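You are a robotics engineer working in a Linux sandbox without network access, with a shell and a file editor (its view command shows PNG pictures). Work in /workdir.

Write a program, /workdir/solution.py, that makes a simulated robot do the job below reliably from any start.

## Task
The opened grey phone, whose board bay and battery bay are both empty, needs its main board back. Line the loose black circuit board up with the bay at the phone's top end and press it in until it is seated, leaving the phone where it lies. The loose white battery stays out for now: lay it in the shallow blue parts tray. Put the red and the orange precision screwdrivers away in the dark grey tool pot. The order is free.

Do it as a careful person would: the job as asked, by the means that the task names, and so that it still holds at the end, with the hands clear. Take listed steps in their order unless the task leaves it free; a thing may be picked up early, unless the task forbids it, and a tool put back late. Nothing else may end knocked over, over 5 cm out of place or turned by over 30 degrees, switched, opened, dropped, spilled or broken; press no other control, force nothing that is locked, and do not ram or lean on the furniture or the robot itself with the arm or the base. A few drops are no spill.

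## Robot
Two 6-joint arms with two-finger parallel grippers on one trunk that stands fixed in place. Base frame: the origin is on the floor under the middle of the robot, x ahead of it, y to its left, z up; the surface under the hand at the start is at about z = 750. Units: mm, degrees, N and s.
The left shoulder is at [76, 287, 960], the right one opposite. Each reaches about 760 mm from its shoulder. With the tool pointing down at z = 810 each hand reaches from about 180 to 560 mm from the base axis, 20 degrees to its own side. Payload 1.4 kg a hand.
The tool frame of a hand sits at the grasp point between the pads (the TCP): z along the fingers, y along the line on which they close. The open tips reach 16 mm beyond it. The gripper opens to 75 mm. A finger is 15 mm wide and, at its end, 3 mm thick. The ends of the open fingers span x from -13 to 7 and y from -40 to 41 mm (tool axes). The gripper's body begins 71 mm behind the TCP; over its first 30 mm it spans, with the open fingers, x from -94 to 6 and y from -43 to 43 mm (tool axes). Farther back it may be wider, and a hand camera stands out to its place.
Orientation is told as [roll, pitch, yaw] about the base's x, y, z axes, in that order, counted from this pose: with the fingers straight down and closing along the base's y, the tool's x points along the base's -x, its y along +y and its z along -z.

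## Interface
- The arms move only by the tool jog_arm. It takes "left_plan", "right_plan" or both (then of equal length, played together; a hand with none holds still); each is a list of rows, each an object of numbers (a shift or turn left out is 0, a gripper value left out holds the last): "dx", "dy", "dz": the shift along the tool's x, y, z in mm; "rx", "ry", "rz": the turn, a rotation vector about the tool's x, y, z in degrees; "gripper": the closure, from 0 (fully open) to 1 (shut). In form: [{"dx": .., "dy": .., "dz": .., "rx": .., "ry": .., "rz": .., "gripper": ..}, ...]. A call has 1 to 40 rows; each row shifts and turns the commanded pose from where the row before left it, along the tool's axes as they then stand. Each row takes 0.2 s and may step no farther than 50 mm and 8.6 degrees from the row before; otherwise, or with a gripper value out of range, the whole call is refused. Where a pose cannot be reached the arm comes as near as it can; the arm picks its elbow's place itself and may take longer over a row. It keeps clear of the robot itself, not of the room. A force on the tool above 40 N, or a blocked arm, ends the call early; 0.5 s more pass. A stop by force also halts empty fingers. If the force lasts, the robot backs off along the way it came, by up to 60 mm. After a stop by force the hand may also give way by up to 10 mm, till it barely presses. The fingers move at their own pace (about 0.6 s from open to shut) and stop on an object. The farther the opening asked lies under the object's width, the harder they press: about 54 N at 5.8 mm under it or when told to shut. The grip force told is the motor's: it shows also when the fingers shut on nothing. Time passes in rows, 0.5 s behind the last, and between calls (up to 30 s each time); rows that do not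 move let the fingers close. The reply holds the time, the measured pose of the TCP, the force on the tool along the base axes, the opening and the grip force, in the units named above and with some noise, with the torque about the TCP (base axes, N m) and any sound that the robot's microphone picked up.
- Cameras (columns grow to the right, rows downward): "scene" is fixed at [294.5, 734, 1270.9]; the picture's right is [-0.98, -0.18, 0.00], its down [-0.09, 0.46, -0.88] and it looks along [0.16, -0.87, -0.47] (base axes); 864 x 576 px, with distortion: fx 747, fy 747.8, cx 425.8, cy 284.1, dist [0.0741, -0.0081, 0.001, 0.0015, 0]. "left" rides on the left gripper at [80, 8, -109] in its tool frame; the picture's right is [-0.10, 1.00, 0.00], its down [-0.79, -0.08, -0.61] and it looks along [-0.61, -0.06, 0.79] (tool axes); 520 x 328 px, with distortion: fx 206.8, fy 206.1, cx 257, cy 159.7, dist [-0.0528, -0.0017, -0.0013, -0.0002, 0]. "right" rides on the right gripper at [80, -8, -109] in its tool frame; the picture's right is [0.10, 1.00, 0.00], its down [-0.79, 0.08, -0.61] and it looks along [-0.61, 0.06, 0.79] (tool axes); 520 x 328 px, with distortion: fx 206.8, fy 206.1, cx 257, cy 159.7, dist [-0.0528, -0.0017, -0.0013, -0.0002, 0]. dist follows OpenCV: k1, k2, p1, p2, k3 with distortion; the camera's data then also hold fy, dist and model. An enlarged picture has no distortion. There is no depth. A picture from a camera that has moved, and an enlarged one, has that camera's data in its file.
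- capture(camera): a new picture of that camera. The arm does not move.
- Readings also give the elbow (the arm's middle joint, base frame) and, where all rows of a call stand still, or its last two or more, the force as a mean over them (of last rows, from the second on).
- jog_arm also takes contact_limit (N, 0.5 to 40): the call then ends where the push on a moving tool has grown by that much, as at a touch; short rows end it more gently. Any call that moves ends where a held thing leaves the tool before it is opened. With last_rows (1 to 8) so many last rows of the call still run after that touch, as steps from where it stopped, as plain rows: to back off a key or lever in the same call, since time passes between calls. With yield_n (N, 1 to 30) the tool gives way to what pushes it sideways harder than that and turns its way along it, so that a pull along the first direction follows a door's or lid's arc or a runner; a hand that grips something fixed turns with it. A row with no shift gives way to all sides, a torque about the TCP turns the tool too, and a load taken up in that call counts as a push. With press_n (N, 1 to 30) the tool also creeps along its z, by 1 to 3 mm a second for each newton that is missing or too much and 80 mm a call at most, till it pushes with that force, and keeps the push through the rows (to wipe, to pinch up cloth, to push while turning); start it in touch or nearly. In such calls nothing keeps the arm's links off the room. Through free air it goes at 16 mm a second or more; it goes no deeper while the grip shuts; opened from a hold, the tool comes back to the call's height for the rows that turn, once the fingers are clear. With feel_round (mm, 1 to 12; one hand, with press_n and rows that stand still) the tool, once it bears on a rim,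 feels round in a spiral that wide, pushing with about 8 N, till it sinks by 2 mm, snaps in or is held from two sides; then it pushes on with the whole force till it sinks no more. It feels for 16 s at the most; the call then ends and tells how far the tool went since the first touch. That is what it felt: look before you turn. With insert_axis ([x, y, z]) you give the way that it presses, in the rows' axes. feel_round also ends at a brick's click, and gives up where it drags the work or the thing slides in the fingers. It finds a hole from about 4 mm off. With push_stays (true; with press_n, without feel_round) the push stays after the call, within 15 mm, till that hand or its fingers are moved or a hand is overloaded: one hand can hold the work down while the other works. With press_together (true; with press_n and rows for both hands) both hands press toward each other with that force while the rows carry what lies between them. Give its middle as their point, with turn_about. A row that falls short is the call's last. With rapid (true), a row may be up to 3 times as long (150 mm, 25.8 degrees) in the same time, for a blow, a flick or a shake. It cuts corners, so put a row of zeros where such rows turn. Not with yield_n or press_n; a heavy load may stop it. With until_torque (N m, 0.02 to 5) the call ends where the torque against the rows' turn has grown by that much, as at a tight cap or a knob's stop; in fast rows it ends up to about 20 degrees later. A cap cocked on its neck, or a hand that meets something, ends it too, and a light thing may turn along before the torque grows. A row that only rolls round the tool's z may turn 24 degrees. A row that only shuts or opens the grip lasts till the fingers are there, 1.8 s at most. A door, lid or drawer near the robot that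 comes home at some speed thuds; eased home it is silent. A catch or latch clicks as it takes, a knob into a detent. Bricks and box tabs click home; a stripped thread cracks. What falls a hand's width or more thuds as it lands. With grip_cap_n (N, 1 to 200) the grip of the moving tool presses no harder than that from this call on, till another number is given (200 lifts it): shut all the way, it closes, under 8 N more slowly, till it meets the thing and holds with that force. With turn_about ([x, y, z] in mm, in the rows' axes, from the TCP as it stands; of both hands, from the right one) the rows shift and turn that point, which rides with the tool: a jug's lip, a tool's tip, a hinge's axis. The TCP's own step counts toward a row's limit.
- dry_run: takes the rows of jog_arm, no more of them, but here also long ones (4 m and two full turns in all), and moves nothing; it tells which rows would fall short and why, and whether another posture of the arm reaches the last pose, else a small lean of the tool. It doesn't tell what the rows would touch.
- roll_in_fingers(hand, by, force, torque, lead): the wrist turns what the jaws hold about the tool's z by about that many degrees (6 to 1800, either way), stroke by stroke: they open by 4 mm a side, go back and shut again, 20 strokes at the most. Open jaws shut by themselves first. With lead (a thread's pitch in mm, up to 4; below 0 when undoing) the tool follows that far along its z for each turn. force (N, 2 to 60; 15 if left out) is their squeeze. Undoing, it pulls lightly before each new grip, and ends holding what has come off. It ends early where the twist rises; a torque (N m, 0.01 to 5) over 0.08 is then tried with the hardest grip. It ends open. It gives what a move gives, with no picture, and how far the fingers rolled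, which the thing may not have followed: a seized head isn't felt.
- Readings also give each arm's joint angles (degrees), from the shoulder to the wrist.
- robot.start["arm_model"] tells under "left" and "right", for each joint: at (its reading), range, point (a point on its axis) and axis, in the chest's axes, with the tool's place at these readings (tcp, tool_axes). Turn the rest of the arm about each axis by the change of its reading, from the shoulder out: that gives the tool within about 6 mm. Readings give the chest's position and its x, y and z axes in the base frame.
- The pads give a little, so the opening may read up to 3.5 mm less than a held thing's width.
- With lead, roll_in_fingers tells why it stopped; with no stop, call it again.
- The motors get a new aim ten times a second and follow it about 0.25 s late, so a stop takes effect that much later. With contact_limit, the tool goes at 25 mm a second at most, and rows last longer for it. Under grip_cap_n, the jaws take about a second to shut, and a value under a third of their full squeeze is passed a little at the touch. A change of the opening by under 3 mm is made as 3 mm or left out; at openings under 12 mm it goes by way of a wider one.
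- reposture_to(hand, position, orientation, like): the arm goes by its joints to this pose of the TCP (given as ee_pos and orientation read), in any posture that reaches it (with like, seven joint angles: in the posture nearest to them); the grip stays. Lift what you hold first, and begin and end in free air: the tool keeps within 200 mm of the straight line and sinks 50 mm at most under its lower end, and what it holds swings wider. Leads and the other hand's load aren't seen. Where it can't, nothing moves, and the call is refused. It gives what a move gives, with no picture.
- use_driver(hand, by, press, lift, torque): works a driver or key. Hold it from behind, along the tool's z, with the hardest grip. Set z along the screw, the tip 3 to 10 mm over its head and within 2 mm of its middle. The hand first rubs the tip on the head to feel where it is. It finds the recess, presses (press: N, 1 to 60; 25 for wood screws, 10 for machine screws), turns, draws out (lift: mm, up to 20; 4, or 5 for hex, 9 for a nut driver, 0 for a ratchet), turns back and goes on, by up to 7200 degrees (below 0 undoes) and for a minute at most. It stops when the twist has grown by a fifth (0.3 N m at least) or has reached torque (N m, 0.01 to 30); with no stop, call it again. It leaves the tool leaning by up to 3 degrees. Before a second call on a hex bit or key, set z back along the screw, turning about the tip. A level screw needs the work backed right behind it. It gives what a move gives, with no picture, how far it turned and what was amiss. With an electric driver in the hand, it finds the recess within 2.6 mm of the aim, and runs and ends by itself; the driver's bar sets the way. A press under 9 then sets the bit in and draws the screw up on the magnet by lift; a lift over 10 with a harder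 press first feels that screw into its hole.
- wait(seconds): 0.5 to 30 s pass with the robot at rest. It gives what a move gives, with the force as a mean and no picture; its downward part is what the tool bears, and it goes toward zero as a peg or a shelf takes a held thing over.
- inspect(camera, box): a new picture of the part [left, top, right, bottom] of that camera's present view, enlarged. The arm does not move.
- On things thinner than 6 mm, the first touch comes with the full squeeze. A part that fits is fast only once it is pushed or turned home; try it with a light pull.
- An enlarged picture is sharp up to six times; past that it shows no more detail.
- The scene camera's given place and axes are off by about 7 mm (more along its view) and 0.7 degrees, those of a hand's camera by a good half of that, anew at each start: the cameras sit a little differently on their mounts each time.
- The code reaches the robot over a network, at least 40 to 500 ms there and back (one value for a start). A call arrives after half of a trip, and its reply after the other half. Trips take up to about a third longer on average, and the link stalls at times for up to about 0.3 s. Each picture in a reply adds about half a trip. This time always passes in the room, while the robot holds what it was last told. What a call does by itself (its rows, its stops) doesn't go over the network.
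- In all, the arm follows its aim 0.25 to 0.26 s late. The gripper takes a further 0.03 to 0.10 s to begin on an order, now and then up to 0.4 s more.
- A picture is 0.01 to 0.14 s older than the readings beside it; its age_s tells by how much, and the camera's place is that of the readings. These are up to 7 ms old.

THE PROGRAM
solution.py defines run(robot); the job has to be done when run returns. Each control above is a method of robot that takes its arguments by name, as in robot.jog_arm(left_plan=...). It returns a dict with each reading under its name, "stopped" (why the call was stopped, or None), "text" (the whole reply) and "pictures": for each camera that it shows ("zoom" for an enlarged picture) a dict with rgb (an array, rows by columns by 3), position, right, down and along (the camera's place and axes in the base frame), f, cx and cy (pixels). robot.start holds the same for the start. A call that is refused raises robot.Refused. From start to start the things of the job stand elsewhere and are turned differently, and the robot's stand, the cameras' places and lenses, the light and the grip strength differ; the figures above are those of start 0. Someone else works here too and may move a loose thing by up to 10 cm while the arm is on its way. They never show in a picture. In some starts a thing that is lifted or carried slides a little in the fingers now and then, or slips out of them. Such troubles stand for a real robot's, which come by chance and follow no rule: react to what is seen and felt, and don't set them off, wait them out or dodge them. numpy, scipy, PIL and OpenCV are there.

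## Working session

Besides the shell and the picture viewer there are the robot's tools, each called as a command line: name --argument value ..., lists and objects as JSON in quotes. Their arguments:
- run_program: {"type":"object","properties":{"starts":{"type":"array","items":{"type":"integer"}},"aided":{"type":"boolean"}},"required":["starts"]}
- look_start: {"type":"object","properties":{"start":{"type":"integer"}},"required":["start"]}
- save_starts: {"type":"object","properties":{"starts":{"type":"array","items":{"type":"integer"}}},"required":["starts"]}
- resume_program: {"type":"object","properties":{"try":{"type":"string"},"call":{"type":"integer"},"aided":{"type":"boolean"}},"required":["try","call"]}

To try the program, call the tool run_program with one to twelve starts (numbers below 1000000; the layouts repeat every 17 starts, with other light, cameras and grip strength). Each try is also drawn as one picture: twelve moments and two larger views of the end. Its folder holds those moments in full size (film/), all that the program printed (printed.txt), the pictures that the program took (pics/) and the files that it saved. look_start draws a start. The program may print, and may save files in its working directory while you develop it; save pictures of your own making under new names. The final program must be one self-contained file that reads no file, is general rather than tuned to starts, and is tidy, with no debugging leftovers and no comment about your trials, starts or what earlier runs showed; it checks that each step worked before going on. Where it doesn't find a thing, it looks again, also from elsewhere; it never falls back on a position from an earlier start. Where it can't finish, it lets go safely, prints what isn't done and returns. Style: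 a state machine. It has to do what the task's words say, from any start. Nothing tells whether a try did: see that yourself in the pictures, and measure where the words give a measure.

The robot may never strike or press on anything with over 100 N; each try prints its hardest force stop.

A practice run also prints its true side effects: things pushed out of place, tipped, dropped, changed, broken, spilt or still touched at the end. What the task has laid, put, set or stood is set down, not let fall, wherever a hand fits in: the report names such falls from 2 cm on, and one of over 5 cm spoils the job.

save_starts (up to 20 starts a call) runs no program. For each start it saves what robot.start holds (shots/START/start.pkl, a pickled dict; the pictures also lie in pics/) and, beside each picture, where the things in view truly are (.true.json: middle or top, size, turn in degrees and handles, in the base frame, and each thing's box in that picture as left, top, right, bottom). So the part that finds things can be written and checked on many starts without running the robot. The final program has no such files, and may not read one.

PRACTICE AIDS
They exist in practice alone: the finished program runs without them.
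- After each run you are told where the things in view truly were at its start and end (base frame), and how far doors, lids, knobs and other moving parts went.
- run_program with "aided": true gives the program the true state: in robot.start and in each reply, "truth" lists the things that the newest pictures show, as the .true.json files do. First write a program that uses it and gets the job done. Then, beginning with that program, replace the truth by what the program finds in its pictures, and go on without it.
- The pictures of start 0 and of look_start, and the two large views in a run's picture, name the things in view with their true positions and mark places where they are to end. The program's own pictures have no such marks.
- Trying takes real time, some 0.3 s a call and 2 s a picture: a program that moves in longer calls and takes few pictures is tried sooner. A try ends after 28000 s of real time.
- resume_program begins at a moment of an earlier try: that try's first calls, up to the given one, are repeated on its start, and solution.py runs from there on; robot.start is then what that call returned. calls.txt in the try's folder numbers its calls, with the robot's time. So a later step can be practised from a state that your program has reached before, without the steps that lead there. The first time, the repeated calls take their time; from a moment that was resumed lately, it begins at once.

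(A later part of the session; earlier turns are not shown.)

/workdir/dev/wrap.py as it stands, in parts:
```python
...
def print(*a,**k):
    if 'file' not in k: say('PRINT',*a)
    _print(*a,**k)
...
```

```bash
cd /workdir && sed -n 1330,1660p solution.py
```

```text
        for point, turn, lean in itertools.product(points, (0, 40, -40), (*range(0, 43, 7), -8)):
            tool = fingertips_at(point, heading(arm.outward(pose)) + turn, lean)
            way = [raised(rigid(share * shift) @ tool, 0 if part in DRIVERS else 10) for share in (0, 0.5, 1)]
            if all(fits(stop, 0, others) for stop in way) and arm.reaches(raised(tool, 25), tool, way[-1]):
                return shift, tool
    raise Setback(f"the {part.name} can't be reached")


# ---------------------------------------------------------------- the job

VIEWS = [(side, rigid(place) @ pointing(yaw, lean)) for side, place, yaw, lean in (
    ("left", (290, 150, 1000), 0, 5), ("right", (290, -150, 1000), 0, 5),
    ("left", (380, 200, 1030), 0, 39), ("right", (390, -150, 1030), 0, 30),
    ("left", (420, 30, 980), -15, 17), ("right", (420, -20, 1000), 30, 28),
    ("left", (330, 330, 1020), 10, 18), ("right", (340, -330, 980), -10, 10))]
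PARKED = {side: rigid((210, 520 * sign, 1010)) @ pointing(60 * sign, 12) for side, sign in zip(SIDES, (1, -1))}
BAY_FRAME = np.array([(x, y, 3) for x in (-70, 30) for y in (-42, 42)])
TILES = [np.array([(left, 0.05), (left + 0.45, 0.5)]) for left in (0.275, 0, 0.55)]
NOTHING = np.zeros((0, 3))
SQUEEZE = {BOARD: 22.0, BATTERY: 25.0, RED: 45.0, ORANGE: 45.0}
TASKS = {BOARD: "the main board is not seated in the phone", RED: "the red screwdriver is not in the pot",
         ORANGE: "the orange screwdriver is not in the pot", BATTERY: "the battery is not in the tray"}
FARTHEST = 900.0
TRIES = 7


class Job:
    """The state machine. Each state is a method that returns the next; a Setback leads to `recover`."""

    def __init__(self, robot):
        self.robot, self.troubles = robot, (Setback, robot.Refused, np.linalg.LinAlgError, cv2.error)
        self.arms = {side: Arm(robot, side) for side in SIDES}
        self.where, self.table = {}, []
        self.done, self.tries, self.rounds = set(), Counter(), Counter()
        self.arm = self.arms["left"]
        self.part = self.plan = self.held = self.origin = None
        self.scene = Picture(robot.start["pictures"]["scene"])
        self.pot_in_scene, self.bottle_seen_from = None, np.inf

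    def run(self):
        state = self.survey
        while state:
            try:
                state = state()
            except self.troubles as trouble:
                print(f"{state.__name__}: {trouble}")
                state = self.choose if state == self.recover else self.recover
        print("; ".join(task for part, task in TASKS.items() if part not in self.done) or "all is done")

    def again(self, step, limit):
        """Counts a step's rounds within the present try."""
        self.rounds[step] += 1
        if self.rounds[step] > limit:
            raise Setback(f"too many rounds of {step}")

    def complete(self, finding):
        print(f"the {self.part.name} {finding}")
        self.done.add(self.part)
        return self.choose

    # ------------------------------------------------------------ moving

    def things(self):
        """What the hands must keep clear of."""
        return self.where if self.held is None else without(self.where, self.part)

    def load(self):
        if self.held is None:
            return NOTHING
        return apply(self.held, np.vstack([self.part.border(), self.part.block()]))

    def park(self, arm):
        if norm(arm.pose[:3, 3] - PARKED[arm.side][:3, 3]) > 30:
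            arm.travel(PARKED[arm.side], self.where, NOTHING)

    def go(self, arm, pose):
        """Takes one arm to a pose, with the other out of its way."""
        if self.pot_in_scene is None:
            self.watch_pot()
        for other in self.arms.values():
            if other is not arm:
                self.park(other)
        self.arm = arm
        arm.travel(pose, self.things(), self.load())
        self.check_hold()
        self.watch_pot()

    def rise(self, height):
        """Lifts the hand straight up, drawing it in where its reach ends."""
        arm = self.arm
        for inward in (0, 0.2, 0.5):
            goal = rigid(height * ((0, 0, 1) - inward * arm.outward(arm.pose))) @ arm.pose
            if arm.joints_for(goal, arm.joints, 1.0) is not None:
                break
        arm.move(goal)
        arm.restate()

    def touch_down(self, pose):
        """Lowers the tool to a pose at which something bears it, and leans on that lightly."""
        self.arm.move(raised(pose, -1.5), pace=4)
        self.arm.follow([self.arm.joints], (0, 0, -3))

    def lift_off(self, height):
        """Takes the fingertips off what they push on, and opens them."""
        self.arm.relax()
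        self.rise(height)
        self.arm.grip(WIDEST)

    def holding(self):
        return self.held is not None and abs(self.arm.width - self.plan.grasp.width) < 4

    def check_hold(self):
        if self.held is not None and not self.holding():
            raise Setback(f"the {self.part.name} is not in the fingers")

    def release(self, spare):
        self.held, self.arm.astray = None, True
        self.arm.grip(max(self.arm.width + spare, 15))

    def lay(self, pose):
        """Sets the held part down at a pose and lifts the hand off it."""
        tool = replace(self.plan.grasp, roll=0).tool(pose) if self.part in DRIVERS else pose @ inv(self.held)
        self.arm.settle(raised(tool, 22), level=1.5, height=4)
        self.check_hold()
        self.touch_down(tool)
        self.arm.relax()
        self.release(7)
        self.where[self.part] = pose
        self.rise(HOVER)

    # ------------------------------------------------------------ looking

    def picture(self, points=None):
        return self.arm.picture(points).covered_by(apply(self.arm.pose, self.load()))

    def note(self, part, pose):
        if part is POT and (POT not in self.where or gap(pose, self.where[POT]) > 35):
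            self.pot_in_scene = None
        self.where[part] = pose
        if part is POT and POTTED in self.where:
            self.where[POTTED] = pose
        self.table.extend(apply(pose, part.corners())[:, :2])

    def footing(self, part, pose):
        """How high the phone or the tray holds the part off the table."""
        return max([height for base, height in ((PHONE, PHONE.top), (TRAY, TRAY_FLOOR))
                    if part in HOMES and over(base, part, pose, self.where)], default=0.0)

    def sight(self, part, guess, radius=25.0, new=False):
        """Looks closely for a part near `guess` and notes its pose; tells whether it is there. The
        phone may show only in part, so it is also tried as it was turned before."""
        centre = part.centre(guess)
        doubt = 0.07 * norm(centre - (self.arm.pose @ self.arm.mount)[:3, 3])
        extent = np.diag([part.radius + radius / 2] * 2 + [doubt + 25 * (part is POT)])
        picture = self.picture(centre + np.vstack([extent, -extent]))
        for guest in (BOARD, BATTERY):
            if part in (PHONE, TRAY) and guest in self.things():
                picture = picture.covered_by(apply(self.where[guest], guest.block()))
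        unturned = [yaw_of(guess) + np.arange(-9, 10, 3)] if part is PHONE else []
        for yaws in (part.YAWS, *unturned):
            for score, pose in match(part, self.past_pot(part, picture), centre[:2], radius, 0.6 * part.grain, yaws):
                pose = self.refine(part, picture, pose, guess) if score > (part.NEW if new else part.KNOWN) else None
                if pose is not None:
                    self.note(part, pose)
                    return True
        return False

    def refine(self, part, picture, flat, guess):
        """The exact pose of a part that seems to lie flat on the table here, or None."""
        footing = self.footing(part, flat)
        if part in DRIVERS:
            pose = trace(part, picture, raised(flat, footing))
            return pose if pose is None else right_way_round(part, picture, pose, guess)
        if part not in HOMES:
            return self.arm.measure(part, picture, on_rim(picture, flat) if part is POT else flat, part.SUPPORT)
        pose = find_propped(part, picture, flat) if self.neighbours(part, flat, 40) else None
        off_table = pose is not None and (tilt_of(pose) > 4.5 or pose[2, 3] > TABLE + 4.5)
        if footing or off_table and self.neighbours(part, flat, 3) & {PHONE, TRAY}:
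            return pose
        level = self.arm.measure(part, picture, flat, part.SUPPORT)
        return pose if level is None else level

    def neighbours(self, part, pose, within):
        """The other things that are so near to the part at this pose."""
        border = apply(pose, part.border())
        return {other for other, at in without(self.where, part).items() if room(border, {other: at}) < within}

    def past_pot(self, part, picture):
        """The picture without the pot and what may stand in it, for a screwdriver sought on the table."""
        if part not in DRIVERS or POT not in self.where:
            return picture
        return picture.covered_by(apply(self.where[POT], POT.rings(0, POTTED.top)))

    def scan(self, part, picture, middle, radius):
        """Seeks a part in a whole view and sights the likeliest places; tells whether it is found."""
        found = match(part, self.past_pot(part, picture), middle, radius, max(part.grain, 2.0), part.YAWS, 3)
        return any(self.sight(part, guess, 15, new=True) for score, guess in found
                   if score > part.LIKELY and PEDESTAL_FRONT < part.centre(guess)[0] < FARTHEST)

    def confirm(self, part, radius=25.0):
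        """Sights a part where it was seen last, or else round about; if it is gone, it is forgotten."""
        last = self.where[part]
        if not (self.sight(part, last, radius) or self.scan(part, self.picture(), part.centre(last)[:2], 130)):
            del self.where[part]
            raise Setback(f"the {part.name} is not where it was")

    def confirm_among(self, part, *bases):
        """Confirms a part, and first those of the bases that may bear it or be in the fingers' way."""
        for base in bases:
            if base in self.neighbours(part, self.where[part], 70):
                self.sight(base, self.where[base], 50)
        self.confirm(part, 38)

    def spot_bottle(self, picture):
        """Notes the bottle where this picture shows it from nearer than any before."""
        pose = find_bottle(picture)
        if pose is not None and gap(pose, picture.pose) < max(self.bottle_seen_from, 400):
            self.where[BOTTLE], self.bottle_seen_from = pose, gap(pose, picture.pose)

    def watch_pot(self):
        """The pot is tall enough to be in the hands' way, so the fixed camera tells if it is moved."""
        if POT not in self.where:
            return
        before = self.pot_in_scene
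        near = self.where[POT] if before is None else before
        box = self.scene.box(self.scene.project(apply(near, POT.corners(110, POT.top))))
        pose = find_pot(Picture(self.robot.inspect(camera="scene", box=box)["pictures"]["zoom"]), near)
        if pose is not None:
            if before is not None and gap(pose, before) > 18:
                self.note(POT, rigid((pose - before)[:3, 3]) @ self.where[POT])
            self.pot_in_scene = pose

    def take_post(self, side, view):
        """Brings an arm to a view, with open fingers whose place its camera knows."""
        arm = self.arms[side]
        self.go(arm, view)
        if arm.width < WIDEST - 2:
            arm.grip(WIDEST)
        if not arm.knows_fingers:
            arm.find_fingers()

    def search(self, wanted, views):
        """Looks from one place after another till these things are found."""
        for side, view in views:
            missing = [part for part in wanted if part not in self.where]
            if not missing:
                return
            if not self.arms[side].reaches(view):
                continue
            self.take_post(side, view)
            picture = self.arm.picture()
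            middle = picture.on_level(picture.centre * (1, 0.6), 0)[0, :2]
            for part in missing:
                self.scan(part, self.arm.develop(picture), middle, 300)
            self.spot_bottle(picture)
            for tile in TILES:
                if POT in wanted and POT not in self.where:
                    self.scan(POT, self.arm.enlarged(tile * picture.size), middle, 350)

    def nearer_arm(self, part):
        return min(self.arms.values(), key=lambda arm: norm(part.centre(self.where[part]) - arm.shoulder))

    def look_at(self, point, **options):
        self.go(self.arm, view_of(self.arm, point, self.things(), self.load(), **options))

    def look_over(self, part, distances):
        """Confirms a part from above, with the nearer arm."""
        self.arm = self.nearer_arm(part)
        self.look_at(part.centre(self.where[part]), leans=(0, 7, 14, 26, 38), distances=distances)
        self.arm.grip(WIDEST)
        self.confirm_among(part, PHONE, TRAY)

    def look_in_hand(self):
        """Measures how the part lies in the fingers."""
        arm, part = self.arm, self.part
        self.check_hold()
        guess = arm.pose @ self.held
        picture = arm.picture(apply(guess, part.corners(12)))
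        if part in DRIVERS:
            pose = trace(part, picture, guess)
        else:
            pose = pinpoint(part, picture, [guess], 14, (-6, -3, 0, 3, 6), (3, 3, 3, 5, 5, 3), 0.58)
        if pose is not None:
            self.held = inv(arm.pose) @ pose
        return pose is not None

    def look_at_bay(self, guess):
        """Measures the phone and the board over it; returns the board's pose in the phone's frame."""
        arm = self.arm
        picture = arm.picture(apply(self.where[PHONE], np.vstack([BAY_FRAME, apply(guess, BOARD.corners(8))])))
        cover = apply(self.where[PHONE] @ guess, BOARD.block())
        phone = arm.measure(PHONE, picture.covered_by(cover), self.where[PHONE], 0.8, (2, 2, 0.7))
        if phone is not None:
            self.where[PHONE] = phone
        yaws = range(-12, 13, 3)
        board = pinpoint(BOARD, arm.develop(picture), [self.where[PHONE] @ guess], 14, yaws, [3] * 6, 0.45)
        if board is None:
            raise Setback("the board is not seen over its bay")
        return inv(self.where[PHONE]) @ board

    # ------------------------------------------------------------ states: finding and taking

    def survey(self):
        self.spot_bottle(self.scene)
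        self.search((PHONE, BOARD, BATTERY, TRAY, RED, ORANGE, POT), VIEWS[:4])
        for side, view in VIEWS[:2]:
            if not self.arms[side].knows_fingers:
                self.take_post(side, view)
                for part in (PHONE, BATTERY):
                    if part in self.where:
                        self.sight(part, self.where[part], 45)
        if BOTTLE in self.where and self.bottle_seen_from > 380:
            self.arm = self.nearer_arm(BOTTLE)
            self.look_at(BOTTLE.centre(self.where[BOTTLE]), distances=(400, 470), leans=(35, 45))
            self.spot_bottle(self.picture())
        return self.choose

    def choose(self):
        """Starts a try at the open task that has had the fewest."""
        self.held = None
        self.rounds.clear()
        open_tasks = [part for part in HOMES
                      if part not in self.done and self.tries[part] < TRIES and not self.pinned(part)]
        if not open_tasks:
            return self.finish
        self.part = min(open_tasks, key=lambda part: self.tries[part] // 3)
        self.tries[self.part] += 1
        return self.locate

    def pinned(self, part):
        """Whether a screwdriver lies on the part."""
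```

```bash
cd /workdir && sed -n 1660,1962p solution.py
```

```text
        """Whether a screwdriver lies on the part."""
        return part in self.where and part not in DRIVERS and any(
            part.distance(self.where[part], apply(self.where[driver], driver.border())).min() == 0
            for driver in DRIVERS if driver in self.where)

    def locate(self):
        part, home = self.part, HOMES[self.part]
        self.search((home, part), VIEWS)
        if home is POT and POT in self.where and part not in self.where:
            self.arm = self.nearer_arm(POT)
            return self.check_pot
        for thing in (home, part):
            if thing not in self.where:
                self.tries[part] += 2
                raise Setback(f"the {thing.name} is not to be seen")
        return self.visit_pot if home is POT and POTTED not in self.where else self.approach

    def visit_pot(self):
        """Measures the pot from near, as the hand has to keep clear of it when it takes a screwdriver."""
        self.arm = self.nearer_arm(POT)
        self.look_at(POT.centre(self.where[POT]), leans=(15, 25, 35, 45))
        self.confirm(POT, 50)
        return self.approach

    def approach(self):
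        """Goes over the part and makes sure that the grasp still suits it."""
        self.again("approaching", 8)
        part, pose = self.part, self.where[self.part]
        if part not in DRIVERS and gap(pose, self.where[HOMES[part]]) < 25 and not self.rounds["checking"]:
            return self.visit_home
        self.plan = make_plan(self.arms.values(), part, self.where, self.table)
        if self.plan is None:
            return self.fetch
        arm, grasp = self.plan.arm, self.plan.grasp
        self.go(arm, grasp.tool(pose, HOVER))
        arm.grip(WIDEST)
        self.confirm_among(part, TRAY)
        return self.take if self.suits(25) else self.approach

    def visit_home(self):
        """Has a part checked that was found at its home."""
        self.look_over(self.part, (170, 210, 280))
        return self.check_bay if self.part is BOARD else self.check_tray

    def suits(self, leeway):
        """Whether the hand is nearly over its grasp, gets there and has room there."""
        arm, grasp = self.plan.arm, self.plan.grasp
        tool = grasp.tool(self.where[self.part])
        close = gap(tool, arm.pose) < leeway and norm(turn_of(inv(tool) @ arm.pose)) < 15
        reached = all(arm.joints_for(raised(tool, height), arm.joints, 1.0) is not None for height in (20, 0))
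        return close and reached and fits(tool, grasp.opening, surroundings(self.part, self.where))

    def take(self):
        arm, grasp, part = self.arm, self.plan.grasp, self.part
        if part in DRIVERS:
            arm.grip(grasp.opening)
        arm.move(grasp.tool(self.where[part], 20))
        self.confirm(part, 15)
        if arm.width > grasp.opening + 4:
            arm.grip(grasp.opening)
        if not self.suits(12):
            self.rise(25)
            return self.approach
        self.origin = self.where[part]
        arm.settle(grasp.tool(self.origin, 14 if part in DRIVERS else 9), tries=4)
        if propped(self.origin) and part is not BOARD:
            arm.move(grasp.tool(self.origin, 1), pace=3)
            arm.settle(grasp.tool(self.origin, 1), level=2, height=0.8, turn=2, tries=3)
        else:
            self.touch_down(grasp.tool(self.origin))
        height = grasp.tool(self.origin)[2, 3]
        if part in DRIVERS and abs(arm.pose[2, 3] - height) > 3.5 and not self.rounds["feeling"]:
            self.again("feeling", 1)
            arm.learn_height(height)
            self.rise(20)
            return self.take
        if grasp.roll:
            arm.grip(13)
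            arm.follow([arm.joints], (0, 0, -4))
        arm.grip(0, SQUEEZE[part])
        self.held = inv(grasp.tool(np.eye(4)))
        self.check_hold()
        self.rise(HOVER - 10)
        self.look_in_hand()
        if self.plan.stop is not None:
            return self.lay_nearer
        return {PHONE: self.line_up, TRAY: self.lay_in_tray, POT: self.stand_in_pot}[HOMES[part]]

    def lay_nearer(self):
        grasp, stop = replace(self.plan.grasp, roll=0), self.plan.stop
        self.go(self.arm, grasp.tool(stop, HOVER))
        if not fits(grasp.tool(stop), grasp.opening, self.things()):
            raise Setback("the place is no longer free")
        self.lay(stop)
        self.confirm(self.part)
        return self.approach

    def fetch(self):
        """Drags a part that no grasp suits to where it lies flat, free and nearer."""
        part, before = self.part, self.where[self.part]
        arm = self.nearer_arm(part)
        shift, tool = drag_plan(arm, part, self.where, self.table)
        self.go(arm, raised(tool, 25))
        self.confirm(part, 35)
        moved = part.centre(self.where[part]) - part.centre(before)
        if norm(moved) > 25:
            return self.approach
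        tool = rigid(moved) @ tool
        arm.grip(0)
        arm.settle(raised(tool, 12), level=2)
        self.touch_down(tool)
        arm.drag(shift, 2 if part in DRIVERS else 7)
        self.lift_off(HOVER)
        self.where[part] = rigid(shift) @ self.where[part]
        self.confirm(part, 65)
        return self.approach

    # ------------------------------------------------------------ states: the board

    def line_up(self):
        """Brings the board just over its bay and lets it in."""
        arm = self.arm

        def tool(height):
            return raised(self.where[PHONE], height) @ inv(self.held)

        beyond = rigid(-32 * tool(0)[:3, 0] * (1, 1, 0)) @ tool(32)
        self.go(arm, beyond if arm.reaches(beyond) and fits(beyond, arm.width, self.things()) else tool(45))
        self.confirm(PHONE, 35)
        arm.move(tool(24))
        for height in (24, 9.5, 9, 9, 9, 9):
            if height < 24:
                arm.move(tool(height), pace=5)
                arm.settle(tool(height), level=0.5, height=1.2, turn=0.6, tries=10)
            self.check_hold()
            board = self.look_at_bay(inv(self.where[PHONE]) @ arm.pose @ self.held)
            self.held = inv(arm.pose) @ self.where[PHONE] @ board
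            if norm(board[:2, 3]) < 0.8 and board[2, 3] < 11 and norm(turn_of(board)) < 1.5:
                break
        self.release(11)
        self.where[BOARD] = raised(self.where[PHONE], BAY_FLOOR)
        self.rounds["pressing"] = 0
        self.rise(22)
        arm.grip(WIDEST)
        return self.check_bay

    def check_bay(self):
        """Has a board that lies in its bay pressed till it is seated; one on the rim is taken anew."""
        self.again("checking", 9)
        board = self.look_at_bay(inv(self.where[PHONE]) @ self.where[BOARD])
        self.where[BOARD] = self.where[PHONE] @ board
        miss, height, presses = norm(board[:2, 3]), board[2, 3], self.rounds["pressing"]
        snapped = any(arm.snapped for arm in self.arms.values())
        if snapped or presses > 1 and height < BAY_FLOOR:
            if miss > 4:
                raise Setback("the board is not seen in its bay")
            return self.complete("has snapped into its bay" if snapped else "is pressed down in its bay")
        in_bay = miss < 2.2 and height < 7.2 and abs(yaw_of(board)) < 2
        return self.press if in_bay and presses < 2 else self.approach

    def press(self):
        """Pushes straight down with the shut fingertips, ever harder, till the board snaps home."""
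        self.rounds["pressing"] += 1
        arm = self.arm
        tool = onto_board(arm, self.where)
        if gap(tool, arm.pose) > 30:
            self.go(arm, raised(tool, 25))
        arm.grip(0)
        arm.move(raised(tool, 10))
        arm.settle(raised(tool, 10), level=1.5, tries=3)
        self.touch_down(tool)
        touch = arm.joints
        for push in range(7, HARDEST_PUSH + 1, 3):
            if not (arm.snapped or arm.astray):
                arm.follow([touch] * 2, (0, 0, -push))
        self.lift_off(26)
        return self.check_bay

    # ------------------------------------------------------------ states: the battery

    def lay_in_tray(self):
        def goal():
            pose = into_tray(self.arm, self.plan.grasp, self.where)
            if pose is None:
                raise Setback("the tray is out of reach")
            return pose

        self.go(self.arm, raised(goal(), HOVER) @ inv(self.held))
        self.confirm(TRAY)
        self.look_in_hand()
        self.lay(goal())
        return self.check_tray

    def check_tray(self):
        """The battery must lie flat within the tray's wall; else it is taken anew."""
        self.again("checking", 9)
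        self.arm.grip(WIDEST)
        self.confirm(BATTERY, 35)
        self.sight(TRAY, self.where[TRAY], 15)
        corners = apply(inv(self.where[TRAY]) @ self.where[BATTERY], BATTERY.corners())
        if (np.abs(corners[:, :2]) > TRAY.half).any() or corners[:, 2].max() > 10:
            return self.approach
        return self.complete("lies flat in the tray")

    # ------------------------------------------------------------ states: the screwdrivers

    def stand_in_pot(self):
        arm = self.arm

        def poses():
            way = into_pot(arm, self.held, self.things(), 4 if POTTED in self.where else -4)
            if way is None:
                raise Setback("the pot is out of reach")
            return way

        self.look_at(POT.centre(self.where[POT]), yaw=heading(poses()[0][:3, 2]), leans=(25, 35, 45))
        self.confirm(POT, 50)
        self.look_in_hand()
        above, inside, down = poses()
        self.go(arm, above)
        arm.settle(above, level=2, height=4, turn=2, tries=3)
        self.check_hold()
        arm.move(inside, pace=8)
        arm.move(down, pace=6)
        arm.settle(down, level=3, height=3, turn=3, tries=2)
        self.check_hold()
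        if self.handle_shows():
            raise Setback(f"the {self.part.name} has missed the pot")
        self.release(9)
        del self.where[self.part]
        self.where[POTTED] = self.where[POT]
        arm.move(rigid((0, 0, 14)) @ arm.pose @ rigid((0, 0, -35)))
        arm.move(rigid((0, 0, 50)) @ arm.pose @ rigid((0, 0, -30)), pace=20)
        return self.check_pot

    def handle_shows(self):
        """Whether the lower end of the held screwdriver's handle is in view, not behind the pot's wall."""
        pose = self.arm.pose @ self.held
        x, _, handle, _ = strip(self.part, self.arm.picture(apply(pose, self.part.corners(12))), pose)
        return (handle[x > 50].sum(1) > 6).sum() > 14

    def check_pot(self):
        """The pot must stand with the screwdriver's colour in its mouth; else that is sought round it."""
        part = self.part
        self.arm.grip(WIDEST)
        for leans in ((15, 25, 35, 45), (35, 45)):
            self.look_at(POT.centre(self.where[POT]), leans=leans)
            self.confirm(POT)
            if shows_in_pot(part, self.arm, self.where[POT]):
                self.where[POTTED] = self.where[POT]
                return self.complete("stands in the pot")
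            if self.scan(part, self.picture(), self.where[POT][:2, 3], 130):
                return self.approach
        self.tries[part] += 1
        raise Setback(f"the {part.name} is not seen in the pot")

    # ------------------------------------------------------------ states: trouble and the end

    def recover(self):
        """Lays back what is still held, frees the hand and has the part sought anew."""
        arm, part = self.arm, self.part
        arm.astray = True
        try:
            if self.held is not None:
                arm.pinch(SQUEEZE[part])
                lost = arm.pose @ self.held
                self.where[part] = lying(*part.centre(lost)[:2], yaw_of(lost)) @ rigid((*-part.middle, 0))
            if self.held is not None and 1.5 < arm.width < self.plan.grasp.width + 4:
                self.plan.grasp = replace(self.plan.grasp, roll=0, width=arm.width)
                self.rise(100 if part in DRIVERS else 25)
                self.go(arm, self.plan.grasp.tool(self.origin, HOVER))
                self.lay(self.origin)
        finally:
            if self.held is not None:
                self.release(8)
            if arm.pose[2, 3] < TABLE + 150:
                self.rise(50)
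            arm.grip(WIDEST)
        if part in self.where:
            self.look_over(part, (280, 360))
        return self.choose

    def finish(self):
        for arm in self.arms.values():
            try:
                self.park(arm)
            except self.troubles as trouble:
                print(f"the {arm.side} arm stays where it is: {trouble}")


def shows_in_pot(driver, arm, pot):
    """Whether the screwdriver's colour is seen in or just over the pot's mouth."""
    mouth = apply(pot, np.vstack([POT.corners(-7, POT.top), POT.corners(0, POT.top + 25)]))
    picture = arm.picture(mouth)
    inside = picture.covered_by(mouth).hidden > picture.hidden
    colours = tones(cv2.GaussianBlur(picture.rgb, (0, 0), 1.5))[inside]
    hue = tones(driver.paint[tuple(driver.cell(np.array((45.0, 0.0))).astype(int))])[1:]
    along, across = colours[:, 1:] @ hue / norm(hue), colours[:, 1:] @ (hue[::-1] * (1, -1)) / norm(hue)
    return np.mean((along > 0.6 * norm(hue)) & (np.abs(across) < 0.3 * along)) > 0.003


def run(robot):
    Job(robot).run()
```

```bash
cd /workdir && ls runs/034_start310 runs/036_start310 && cat runs/034_start310/printed.txt | cut -c1-300 && sed -n 100,170p runs/034_start310/calls.txt | cut -c1-200
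```

```text
runs/034_start310:
calls.txt
film.png
printed.txt
solution.py

runs/036_start310:
calls.txt
dev.txt
film
film.png
log.pkl
pics
printed.txt
solution.py
press: stopped in row 2 (left hand): the arm was blocked (hand on something outside); the commanded pose is now the measured one
press: stopped in row 2 (left hand): the arm was blocked (hand on something outside); the commanded pose is now the measured one
the main board has snapped into its bay
the red screwdriver stands in the pot
take: the orange screwdriver is not where it was
the orange screwdriver stands in the pot
lay_in_tray: stopped in row 6 (right hand): the held thing left the tool; the commanded pose is now the measured one
the battery lies flat in the tray
all is done
100 105.6 s jog_arm
101 106.4 s jog_arm
102 107.3 s jog_arm
103 108.3 s jog_arm
104 109.1 s jog_arm
105 109.9 s jog_arm
106 110.7 s jog_arm
107 111.5 s jog_arm
108 112.3 s jog_arm
109 113.1 s jog_arm
110 113.2 s inspect
111 114.9 s jog_arm
112 115.7 s jog_arm
113 116.5 s jog_arm
114 117.5 s jog_arm
115 118.2 s jog_arm
116 119.0 s jog_arm
117 119.1 s inspect
118 121.0 s jog_arm
119 122.6 s jog_arm
120 123.4 s reposture_to
121 124.4 s jog_arm
122 124.5 s inspect
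123 126.3 s jog_arm
124 128.6 s jog_arm
125 129.3 s jog_arm
126 130.2 s jog_arm
127 130.9 s jog_arm
128 132.9 s jog_arm
129 133.8 s jog_arm
130 134.8 s jog_arm
131 135.7 s jog_arm
132 136.7 s jog_arm
133 137.7 s jog_arm
134 138.7 s jog_arm
135 139.8 s jog_arm
136 140.8 s jog_arm
137 141.8 s jog_arm
138 143.0 s jog_arm
139 145.2 s jog_arm
140 146.0 s reposture_to
141 147.4 s jog_arm
142 149.9 s jog_arm
143 150.0 s inspect
144 151.1 s jog_arm
145 151.2 s inspect
146 151.8 s inspect
147 154.8 s jog_arm
148 154.8 s inspect
149 155.9 s jog_arm
150 156.0 s inspect
151 157.0 s inspect
152 157.9 s inspect
153 159.9 s jog_arm
154 161.7 s jog_arm
155 163.3 s jog_arm
156 164.1 s jog_arm
157 165.1 s jog_arm
158 166.1 s jog_arm
159 167.1 s jog_arm
160 168.1 s jog_arm
161 169.1 s jog_arm
162 170.1 s jog_arm
163 171.1 s jog_arm
164 172.0 s jog_arm
165 173.3 s jog_arm
166 175.3 s jog_arm
167 176.1 s reposture_to
168 177.5 s jog_arm
169 179.6 s jog_arm
170 179.7 s inspect
```

```bash
cd /workdir && cat dev/mk.sh && cat dev/wrap.py | head -120 && cat dev/s.py | head -60
```

```text
#!/bin/bash
cd /workdir; python3 - "$@" <<'P'
import glob,sys
s='\n\n\n'.join(open(f).read().strip('\n') for f in sorted(glob.glob('dev/src/*.py')))+'\n'
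for f in sys.argv[1:]: s+=open('dev/'+f+'.py').read()
compile(s,'solution.py','exec'); open('solution.py','w').write(s)
P


# ---------------------------------------------------------------- DEV ONLY
import pickle, time, traceback, os, functools
LOG=[]
np.set_printoptions(precision=1,suppress=True,linewidth=170)
_f=open('dev.txt','w')
def say(*a): print('%3d'%len(LOG),*a,file=_f); _f.flush()
def P(T): return 'None' if T is None else '[%.1f %.1f %.1f | %.1f %.1f %.1f]'%(*T[:3,3],*turn_of(T))
def PT(T): return '[%.1f %.1f %.1f | %.1f %.1f %.1f]'%(*T[:3,3],*Rotation.from_matrix((T@pointing())[:3,:3]).as_euler('xyz',degrees=True))
class Logged:
    def __init__(s,r): s._r=r; s.start=r.start; s.Refused=r.Refused; LOG.append(('start',{},r.start))
    def __getattr__(s,n):
        def f(**k):
            r=getattr(s._r,n)(**k); LOG.append((n,dict(k),r))
            extra=[l for l in r['text'].split('\n') if n=='jog_arm' and not l.startswith(('left','right','chest','clock','stops so'))]
            extra+=[l[:150] for l in r['text'].split('\n') if 'out of reach' in l and n=='jog_arm']
            if extra: say('   !!',extra, r.get(JOB[0].arm.side+'_wrist_force'))
            return r
        return f
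JOB=[None]
TN={BOARD:'black main',PHONE:'grey phone',BATTERY:'white phone',TRAY:'tray',RED:'red prec',ORANGE:'orange prec',POT:'pot',BOTTLE:'bottle'}
def truth(name):
    for _,_,r in LOG[::-1]:
        for t in r.get('truth',[]):
            if name in t['name'] and 'centre' in t and 'goal' not in t['name'] and 'key' not in t['name']: return t
def err(part,pose):
    t=truth(TN[part])
    if t is None or pose is None: return ''
    return 'err %s true %s y%d t%d'%(part.centre(pose)[:2]-t['centre'][:2],[int(v) for v in t['centre']],t['yaw'],t['tilt'])
LAST={}
def _hook(owner,name,after=None,before=None):
    g=owner if isinstance(owner,dict) else None
    f=g[name] if g else getattr(owner,name)
    @functools.wraps(f)
    def w(*a,**k):
        if before: before(*a,**k)
        r=f(*a,**k)
        if after: after(r,*a,**k)
        return r
    if g: g[name]=w
    else: setattr(owner,name,w)
def _pic(r,arm,*a,**k): LOG[-1][1].update(pose=r.pose,hidden=np.packbits(r.hidden),tool=arm.pose)
_hook(Arm,'picture',_pic); _hook(Arm,'enlarged',_pic)
def _dev(r,arm,pic): [e[1].update(pose=r.pose) for e in LOG[-1:] if e[2].get('pictures') and len(r.rgb)==len(list(e[2]['pictures'].values())[0]['rgb'])]
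_hook(Arm,'develop',_dev)
def _m(r,part,pic,c,rad,*a,**k):
    LAST['m']=r[0][0] if r else -1
    if rad>125: say('   wide',part.name,' '.join('%.2f(%d,%d)'%(s,*part.centre(p)[:2]) for s,p in r))
_hook(globals(),'match',_m)
_hook(globals(),'fit_contour',lambda r,pic,c,pl,cov,*a,**k:LAST.update(f='sup %.2f sh %.2f'%(r.support,r.shown)+(' X%.0f'%(r.values[:16]@np.linalg.solve(cov[:16,:16],r.values[:16])) if len(cov)>16 else '')))
def _s(r,job,part,guess,*a,**k):
    LOG[-1][1].update(thing=part.name,found=job.where.get(part) if r else None,guess=guess)
    say('  sight',job.arm.side[0],part.name,'OK' if r else 'NO','m %.2f'%LAST.get('m',0),LAST.get('f'),(P(job.where[part])+err(part,job.where[part])) if r else part.centre(guess))
_hook(Job,'sight',_s,lambda *a,**k:LAST.clear())
_hook(globals(),'find_bottle',lambda r,*a:say('  bottle',P(r),err(BOTTLE,r)))
_hook(globals(),'find_pot',lambda r,*a:(LOG[-1][1].update(thing=POT.name,found=r,guess=a[1]),say('  scenepot',r is not None,'m %.2f'%LAST.get('m',0),LAST.get('f'),err(POT,r))))
_hook(Arm,'find_fingers',lambda r,a:say('  fingers',LAST['f'],a.errors[6:9]))
def _h(r,job):
    LOG[-1][1].update(thing=job.part.name,found=job.arm.pose@job.held)
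    say('  hand',r,'m %.2f'%LAST.get('m',0),LAST.get('f'),'w',job.arm.width,P(job.plan.grasp.tool(np.eye(4))@job.held),err(job.part,job.arm.pose@job.held))
_hook(Job,'look_in_hand',_h)
def _b(r,job,g):
    LOG[-1][1].update(thing=BOARD.name,found=job.where[PHONE]@r,phone=job.where[PHONE]); t=truth('black main'); p=truth('opened grey')
    say('  bay',P(r),LAST.get('f'),'ph',LAST.get('ph'),t and (np.subtract(t['centre'],p['centre'])-(50,0,0),t['yaw']-p['yaw'],t['tilt'],t['foot_top_z']))
_hook(Job,'look_at_bay',_b)
_hook(Arm,'measure',lambda r,*a,**k:LAST.update(ph=LAST['f']))
_hook(globals(),'make_plan',lambda p,*a:say('  plan',p and (p.arm.side,p.grasp,P(p.stop))))
_hook(globals(),'shows_in_pot',lambda r,*a:say('  shows',r))
_hook(Job,'handle_shows',lambda r,job:say('  handle_shows',r))
_hook(globals(),'drag_plan',lambda r,*a:say('  drag',r[0],PT(r[1])))
_hook(Job,'touch_down',lambda r,job,pose:say('  touch',(job.arm.pose-pose)[:3,3],LOG[-1][2][job.arm.side+'_wrist_force']))
_hook(Job,'release',None,lambda job,s:say('  release',PT(job.arm.pose),job.arm.width))
for _n in 'survey locate visit_pot approach take lay_nearer fetch line_up check_bay visit_home press lay_in_tray check_tray stand_in_pot check_pot recover finish'.split():
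    _hook(Job,_n,None,lambda job,_n=_n:(JOB.__setitem__(0,job),say(_n.upper(),job.part and job.part.name)))
_print=print
def print(*a,**k):
    if 'file' not in k: say('PRINT',*a)
    _print(*a,**k)
_run=run
def run(robot):
    try: _run(Logged(robot))
    except Exception: say(traceback.format_exc()); _print('CRASH',traceback.format_exc()[-400:])
    finally: pickle.dump(LOG,open('log.pkl','wb'))
import sys,glob,re
AB={'main board':'B','red screwdriver':'R','orange screwdriver':'O','battery':'T'}
for d in sorted(glob.glob(f'/workdir/runs/{sys.argv[1]}*')):
    out=[];last=None
    for l in open(d+'/dev.txt'):
        m=re.match(r' *(\d+) ([A-Z_]{4,}) ?(.*)',l)
        if m and m[2]=='PRINT': out.append('\n   %s PRINT %s\n   '%(m[1],m[3][:110]))
        elif m:
            if m[2] in('SURVEY','LOCATE') and AB.get(m[3])==last: continue
            if AB.get(m[3])!=last: last=AB.get(m[3]); out.append('| %s@%s:'%(last,m[1]))
            if m[2]!='LOCATE': out.append({'APPROACH':'a','TAKE':'t','LINE_UP':'lu','CHECK_BAY':'cb','PRESS':'p','STAND_IN_POT':'pot','CHECK_POT':'cp','LAY_NEARER':'ln','LAY_IN_TRAY':'tray','CHECK_TRAY':'ct'}.get(m[2],m[2]))
        elif '!!' in l and 'snap' not in l and 'stopped' not in l: out.append('<%s>'%l.strip()[:70])
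        elif 'snap' in l: out.append('snap%.0f'%float(l.split(',')[-1].strip(' ]\n')))
        elif re.search('hand False',l): out.append('(h-)')
        elif re.search(' shows False|handle_shows True',l): out.append('(%s)'%l.strip())
        elif re.search(' sight .* NO',l) and last: out.append('n')
        elif 'handle_shows' in l: pass
        elif 'Traceback' in l or 'Error' in l: out.append(l)
    print(d.split('/')[-1],' '.join(out))
```

```bash
cd /workdir && sed -n 170,215p runs/034_start310/calls.txt | tr '\n' ';' && cat > dev/probe_state.py <<'E'
def run(robot):
    s = robot.start
    for k in ("clock", "stopped", "left_ee_pos", "left_orientation", "left_wrist_force", "left_moment", "left_joint angles", "left_grip_width"):
        print(k, s.get(k))
    print(s["text"][:400])
    for t in s.get("truth", []):
        if "board" in t["name"] or "phone" in t["name"]:
            print({k: t[k] for k in t if k in ("name", "centre", "yaw", "tilt", "foot_top_z")})
    r = robot.inspect(camera="left", box=[130, 60, 390, 224])
    for t in r.get("truth", []):
        if "board" in t["name"] or "phone" in t["name"]:
            print({k: t[k] for k in t if k in ("name", "centre", "yaw", "tilt", "foot_top_z")})
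E
cp dev/probe_state.py solution.py
```

```text
170 179.7 s inspect;171 180.8 s jog_arm;172 180.8 s inspect;173 181.5 s inspect;174 184.5 s jog_arm;175 184.6 s inspect;176 185.7 s jog_arm;177 185.8 s inspect;178 186.4 s inspect;179 187.4 s inspect;180 189.2 s jog_arm;181 191.0 s jog_arm;182 191.8 s jog_arm;183 192.6 s jog_arm;184 194.4 s jog_arm;185 195.2 s jog_arm;186 196.2 s jog_arm;187 197.2 s jog_arm;188 198.2 s jog_arm;189 199.2 s jog_arm;190 200.2 s jog_arm;191 201.2 s jog_arm;192 202.2 s jog_arm;193 203.3 s jog_arm;194 204.9 s jog_arm;195 206.3 s jog_arm;196 206.4 s inspect;197 210.3 s jog_arm;198 210.4 s inspect;199 210.6 s capture;200 210.9 s inspect;201 211.1 s inspect;202 211.3 s inspect;203 215.6 s jog_arm;204 219.8 s jog_arm;205 219.9 s inspect;206 220.1 s capture;207 220.4 s inspect;208 220.6 s inspect;209 220.8 s inspect;210 225.1 s jog_arm;211 229.1 s jog_arm;212 229.2 s inspect;213 229.4 s capture;214 229.6 s inspect;215 233.7 s jog_arm;
```

resume_program --try "034_start310" --call 138 --aided true

```text
start 310: the program ran to its end; ended at 143 s after 1 calls; force stops 0; side effects: none; picture: runs/037_start310/film.png
truly, at the start (base frame, mm): red precision screwdriver middle [499.0, 256.0, 754.0], turned -90.0 degrees; grey tool pot middle [734.0, 286.0, 790.0], turned 53.0 degrees; orange precision screwdriver middle [614.0, -21.0, 755.0], turned -8.0 degrees; white phone battery middle [630.0, -99.0, 752.0], turned 0.0 degrees; blue parts tray top [533.0, -227.0, 752.0], turned -140.0 degrees; opened grey phone middle [432.0, 20.0, 753.0], turned -90.0 degrees; loudspeaker module middle [368.0, 0.0, 754.0], turned -90.0 degrees; blue parts tray middle [533.0, -227.0, 758.0], turned -137.0 degrees
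truly, at the end (base frame, mm): red precision screwdriver middle [499.0, 256.0, 754.0], turned -90.0 degrees; grey tool pot middle [734.0, 286.0, 790.0], turned 53.0 degrees; orange precision screwdriver middle [614.0, -21.0, 755.0], turned -8.0 degrees; white phone battery middle [630.0, -99.0, 752.0], turned 0.0 degrees; blue parts tray top [533.0, -227.0, 752.0], turned -140.0 degrees; opened grey phone middle [432.0, 21.0, 753.0], turned -89.0 degrees; black main board middle [479.0, 23.0, 757.0], turned -89.0 degrees; loudspeaker module middle [368.0, 0.0, 754.0], turned -89.0 degrees; blue parts tray middle [533.0, -227.0, 758.0], turned -137.0 degrees; used tissue wad middle [796.0, -51.0, 753.0]; green main board middle [816.0, -150.0, 755.0], turned 112.0 degrees; short side strap middle [722.0, -309.0, 757.0]; opened black phone middle [859.0, -133.0, 753.0], turned 112.0 degrees; blue pry stick middle [873.0, 165.0, 753.0], turned -120.0 degrees; black phone battery middle [869.0, -129.0, 755.0], turned 112.0 degrees; fingerprint sensor middle [893.0, -36.0, 751.0], turned -65.0 degrees
truly, parts that move: clear swing hood turns from 0 (shut) to 72 (open) degrees: -0 at the start, -0 to -0 on the way, -0 at the end
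clock 143.0
stopped stopped in row 2 (left hand): the arm was blocked (hand on something outside); the commanded pose is now the measured one
left_ee_pos [481.1, 14.3, 778.5]
left_orientation [-2.5, -7.9, 3.2]
left_wrist_force [-3.7, 2.2, 2.4]
left_moment [-0.09, -0.05, -0.01]
left_joint angles [32.2, 66.7, 0.0, 46.8, 58.7, 92.5, 35.0]
left_grip_width 0.0
clock: 143.0
left_ee_pos: [481.1, 14.3, 778.5]
left_orientation: [-2.5, -7.9, 3.2]
left_wrist_force: [-3.7, 2.2, 2.4]
left_moment: [-0.09, -0.05, -0.01]
left_grip_width: 0.0
left_finger_force: 41.7
left_joint angles: [32.2, 66.7, 0.0, 46.8, 58.7, 92.5, 35.0]
left_elbow: [282.1, 160.0, 1065.1]
right_ee_pos: [203.3, -502.1, 1013.1]
right_orientation: [2.1, -8.4, -60.1]
right_wrist_force: [-0.3, 0.4,
{'name': 'white phone battery', 'centre': [630.0, -99.0, 752.0], 'yaw': 0.0, 'tilt': 0, 'foot_top_z': [750.0, 754.0]}
{'name': 'opened grey phone', 'centre': [432.0, 21.0, 753.0], 'yaw': -89.0, 'tilt': 0, 'foot_top_z': [750.0, 756.0]}
{'name': 'black main board', 'centre': [479.0, 23.0, 757.0], 'yaw': -89.0, 'tilt': 1, 'foot_top_z': [754.0, 760.0]}
{'name': 'green main board', 'centre': [816.0, -150.0, 755.0], 'yaw': 112.0, 'tilt': 0, 'foot_top_z': [753.0, 756.0]}
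{'name': 'opened black phone', 'centre': [859.0, -133.0, 753.0], 'yaw': 112.0, 'tilt': 0, 'foot_top_z': [750.0, 756.0]}
{'name': 'black phone battery', 'centre': [869.0, -129.0, 755.0], 'yaw': 112.0, 'tilt': 0, 'foot_top_z': [753.0, 758.0]}
{'name': 'white phone battery', 'centre': [630.0, -99.0, 752.0], 'yaw': 0.0, 'tilt': 0, 'foot_top_z': [750.0, 754.0]}
{'name': 'opened grey phone', 'centre': [432.0, 21.0, 753.0], 'yaw': -89.0, 'tilt': 0, 'foot_top_z': [750.0, 756.0]}
{'name': 'black main board', 'centre': [479.0, 23.0, 757.0], 'yaw': -89.0, 'tilt': 1, 'foot_top_z': [754.0, 760.0]}
{'name': 'green main board', 'centre': [816.0, -150.0, 755.0], 'yaw': 112.0, 'tilt': 0, 'foot_top_z': [753.0, 756.0]}
{'name': 'opened black phone', 'centre': [859.0, -133.0, 753.0], 'yaw': 112.0, 'tilt': 0, 'foot_top_z': [750.0, 756.0]}
{'name': 'black phone battery', 'centre': [869.0, -129.0, 755.0], 'yaw': 112.0, 'tilt': 0, 'foot_top_z': [753.0, 758.0]}
```

resume_program --try "034_start310" --call 137 --aided true

```text
start 310: the program ran to its end; ended at 142 s after 1 calls; force stops 0; side effects: phone board is still touched; picture: runs/038_start310/film.png
truly, at the start (base frame, mm): red precision screwdriver middle [499.0, 256.0, 754.0], turned -90.0 degrees; grey tool pot middle [734.0, 286.0, 790.0], turned 53.0 degrees; orange precision screwdriver middle [614.0, -21.0, 755.0], turned -8.0 degrees; white phone battery middle [630.0, -99.0, 752.0], turned 0.0 degrees; blue parts tray top [533.0, -227.0, 752.0], turned -140.0 degrees; opened grey phone middle [432.0, 20.0, 753.0], turned -90.0 degrees; loudspeaker module middle [368.0, 0.0, 754.0], turned -90.0 degrees; blue parts tray middle [533.0, -227.0, 758.0], turned -137.0 degrees
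truly, at the end (base frame, mm): red precision screwdriver middle [499.0, 256.0, 754.0], turned -90.0 degrees; grey tool pot middle [734.0, 286.0, 790.0], turned 53.0 degrees; orange precision screwdriver middle [614.0, -21.0, 755.0], turned -8.0 degrees; white phone battery middle [630.0, -99.0, 752.0], turned 0.0 degrees; blue parts tray top [533.0, -227.0, 752.0], turned -140.0 degrees; opened grey phone middle [432.0, 21.0, 753.0], turned -89.0 degrees; black main board middle [480.0, 23.0, 756.0], turned -89.0 degrees; loudspeaker module middle [368.0, 0.0, 754.0], turned -89.0 degrees; blue parts tray middle [533.0, -227.0, 758.0], turned -137.0 degrees; used tissue wad middle [796.0, -51.0, 753.0]; green main board middle [816.0, -150.0, 755.0], turned 112.0 degrees; short side strap middle [722.0, -309.0, 757.0]; opened black phone middle [859.0, -133.0, 753.0], turned 112.0 degrees; blue pry stick middle [873.0, 165.0, 753.0], turned -120.0 degrees; black phone battery middle [869.0, -129.0, 755.0], turned 112.0 degrees; fingerprint sensor middle [893.0, -36.0, 751.0], turned -65.0 degrees
truly, parts that move: clear swing hood turns from 0 (shut) to 72 (open) degrees: -0 at the start, -0 to -0 on the way, -0 at the end
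clock 141.8
stopped None
left_ee_pos [481.6, 16.3, 769.4]
left_orientation [-1.5, -7.7, 3.0]
left_wrist_force [1.2, -1.8, 27.1]
left_moment [0.1, 0.12, 0.02]
left_joint angles [32.2, 68.3, 0.0, 45.6, 58.9, 93.1, 34.8]
left_grip_width 0.0
clock: 141.8
left_ee_pos: [481.6, 16.3, 769.4]
left_orientation: [-1.5, -7.7, 3.0]
left_wrist_force: [1.2, -1.8, 27.1]
left_moment: [0.1, 0.12, 0.02]
left_grip_width: 0.0
left_finger_force: 41.7
left_joint angles: [32.2, 68.3, 0.0, 45.6, 58.9, 93.1, 34.8]
left_elbow: [285.1, 159.0, 1058.1]
right_ee_pos: [203.4, -502.0, 1013.1]
right_orientation: [2.2, -8.4, -60.1]
right_wrist_force: [0.3, 0.0, -0.
{'name': 'white phone battery', 'centre': [630.0, -99.0, 752.0], 'yaw': 0.0, 'tilt': 0, 'foot_top_z': [750.0, 754.0]}
{'name': 'opened grey phone', 'centre': [432.0, 21.0, 753.0], 'yaw': -89.0, 'tilt': 0, 'foot_top_z': [750.0, 756.0]}
{'name': 'black main board', 'centre': [480.0, 23.0, 756.0], 'yaw': -89.0, 'tilt': 3, 'foot_top_z': [753.0, 760.0]}
{'name': 'green main board', 'centre': [816.0, -150.0, 755.0], 'yaw': 112.0, 'tilt': 0, 'foot_top_z': [753.0, 756.0]}
{'name': 'opened black phone', 'centre': [859.0, -133.0, 753.0], 'yaw': 112.0, 'tilt': 0, 'foot_top_z': [750.0, 756.0]}
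{'name': 'black phone battery', 'centre': [869.0, -129.0, 755.0], 'yaw': 112.0, 'tilt': 0, 'foot_top_z': [753.0, 758.0]}
{'name': 'white phone battery', 'centre': [630.0, -99.0, 752.0], 'yaw': 0.0, 'tilt': 0, 'foot_top_z': [750.0, 754.0]}
{'name': 'opened grey phone', 'centre': [432.0, 21.0, 753.0], 'yaw': -89.0, 'tilt': 0, 'foot_top_z': [750.0, 756.0]}
{'name': 'black main board', 'centre': [480.0, 23.0, 756.0], 'yaw': -89.0, 'tilt': 3, 'foot_top_z': [753.0, 760.0]}
{'name': 'green main board', 'centre': [816.0, -150.0, 755.0], 'yaw': 112.0, 'tilt': 0, 'foot_top_z': [753.0, 756.0]}
{'name': 'opened black phone', 'centre': [859.0, -133.0, 753.0], 'yaw': 112.0, 'tilt': 0, 'foot_top_z': [750.0, 756.0]}
{'name': 'black phone battery', 'centre': [869.0, -129.0, 755.0], 'yaw': 112.0, 'tilt': 0, 'foot_top_z': [753.0, 758.0]}
```

resume_program --try "034_start310" --call 164 --aided true

```text
start 310: the program ran to its end; ended at 172 s after 1 calls; force stops 0; side effects: phone board is still touched; picture: runs/039_start310/film.png
truly, at the start (base frame, mm): red precision screwdriver middle [499.0, 256.0, 754.0], turned -90.0 degrees; grey tool pot middle [734.0, 286.0, 790.0], turned 53.0 degrees; orange precision screwdriver middle [614.0, -21.0, 755.0], turned -8.0 degrees; white phone battery middle [630.0, -99.0, 752.0], turned 0.0 degrees; blue parts tray top [533.0, -227.0, 752.0], turned -140.0 degrees; opened grey phone middle [432.0, 20.0, 753.0], turned -90.0 degrees; loudspeaker module middle [368.0, 0.0, 754.0], turned -90.0 degrees; blue parts tray middle [533.0, -227.0, 758.0], turned -137.0 degrees
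truly, at the end (base frame, mm): red precision screwdriver middle [499.0, 256.0, 754.0], turned -90.0 degrees; grey tool pot middle [734.0, 286.0, 790.0], turned 53.0 degrees; orange precision screwdriver middle [614.0, -21.0, 755.0], turned -8.0 degrees; white phone battery middle [630.0, -99.0, 752.0], turned 0.0 degrees; blue parts tray top [533.0, -227.0, 752.0], turned -140.0 degrees; opened grey phone middle [431.0, 21.0, 753.0], turned -89.0 degrees; black main board middle [479.0, 23.0, 756.0], turned -89.0 degrees; loudspeaker module middle [368.0, 0.0, 754.0], turned -89.0 degrees; blue parts tray middle [533.0, -227.0, 758.0], turned -137.0 degrees; used tissue wad middle [796.0, -51.0, 753.0]; green main board middle [816.0, -150.0, 755.0], turned 112.0 degrees; short side strap middle [722.0, -309.0, 757.0]; opened black phone middle [859.0, -133.0, 753.0], turned 112.0 degrees; blue pry stick middle [873.0, 165.0, 753.0], turned -120.0 degrees; black phone battery middle [869.0, -129.0, 755.0], turned 112.0 degrees; fingerprint sensor middle [893.0, -36.0, 751.0], turned -65.0 degrees
clock 172.0
stopped None
left_ee_pos [475.3, 17.6, 768.8]
left_orientation [-1.1, -14.7, -32.3]
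left_wrist_force [0.5, -0.9, 27.5]
left_moment [0.04, 0.08, -0.01]
left_joint angles [33.9, 58.8, 0.0, 64.5, 42.0, 89.3, 1.5]
left_grip_width 0.0
clock: 172.0
left_ee_pos: [475.3, 17.6, 768.8]
left_orientation: [-1.1, -14.7, -32.3]
left_wrist_force: [0.5, -0.9, 27.5]
left_moment: [0.04, 0.08, -0.01]
left_grip_width: 0.0
left_finger_force: 43.3
left_joint angles: [33.9, 58.8, 0.0, 64.5, 42.0, 89.3, 1.5]
left_elbow: [264.1, 163.0, 1097.1]
right_ee_pos: [203.3, -502.1, 1013.1]
right_orientation: [2.1, -8.4, -60.1]
right_wrist_force: [-0.2, 0.4
{'name': 'white phone battery', 'centre': [630.0, -99.0, 752.0], 'yaw': 0.0, 'tilt': 0, 'foot_top_z': [750.0, 754.0]}
{'name': 'opened grey phone', 'centre': [431.0, 21.0, 753.0], 'yaw': -89.0, 'tilt': 0, 'foot_top_z': [750.0, 756.0]}
{'name': 'black main board', 'centre': [479.0, 23.0, 756.0], 'yaw': -89.0, 'tilt': 3, 'foot_top_z': [753.0, 760.0]}
{'name': 'green main board', 'centre': [816.0, -150.0, 755.0], 'yaw': 112.0, 'tilt': 0, 'foot_top_z': [753.0, 756.0]}
{'name': 'opened black phone', 'centre': [859.0, -133.0, 753.0], 'yaw': 112.0, 'tilt': 0, 'foot_top_z': [750.0, 756.0]}
{'name': 'black phone battery', 'centre': [869.0, -129.0, 755.0], 'yaw': 112.0, 'tilt': 0, 'foot_top_z': [753.0, 758.0]}
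{'name': 'white phone battery', 'centre': [630.0, -99.0, 752.0], 'yaw': 0.0, 'tilt': 0, 'foot_top_z': [750.0, 754.0]}
{'name': 'opened grey phone', 'centre': [431.0, 21.0, 753.0], 'yaw': -89.0, 'tilt': 0, 'foot_top_z': [750.0, 756.0]}
{'name': 'black main board', 'centre': [479.0, 23.0, 756.0], 'yaw': -89.0, 'tilt': 3, 'foot_top_z': [753.0, 760.0]}
{'name': 'green main board', 'centre': [816.0, -150.0, 755.0], 'yaw': 112.0, 'tilt': 0, 'foot_top_z': [753.0, 756.0]}
{'name': 'opened black phone', 'centre': [859.0, -133.0, 753.0], 'yaw': 112.0, 'tilt': 0, 'foot_top_z': [750.0, 756.0]}
{'name': 'black phone battery', 'centre': [869.0, -129.0, 755.0], 'yaw': 112.0, 'tilt': 0, 'foot_top_z': [753.0, 758.0]}
```

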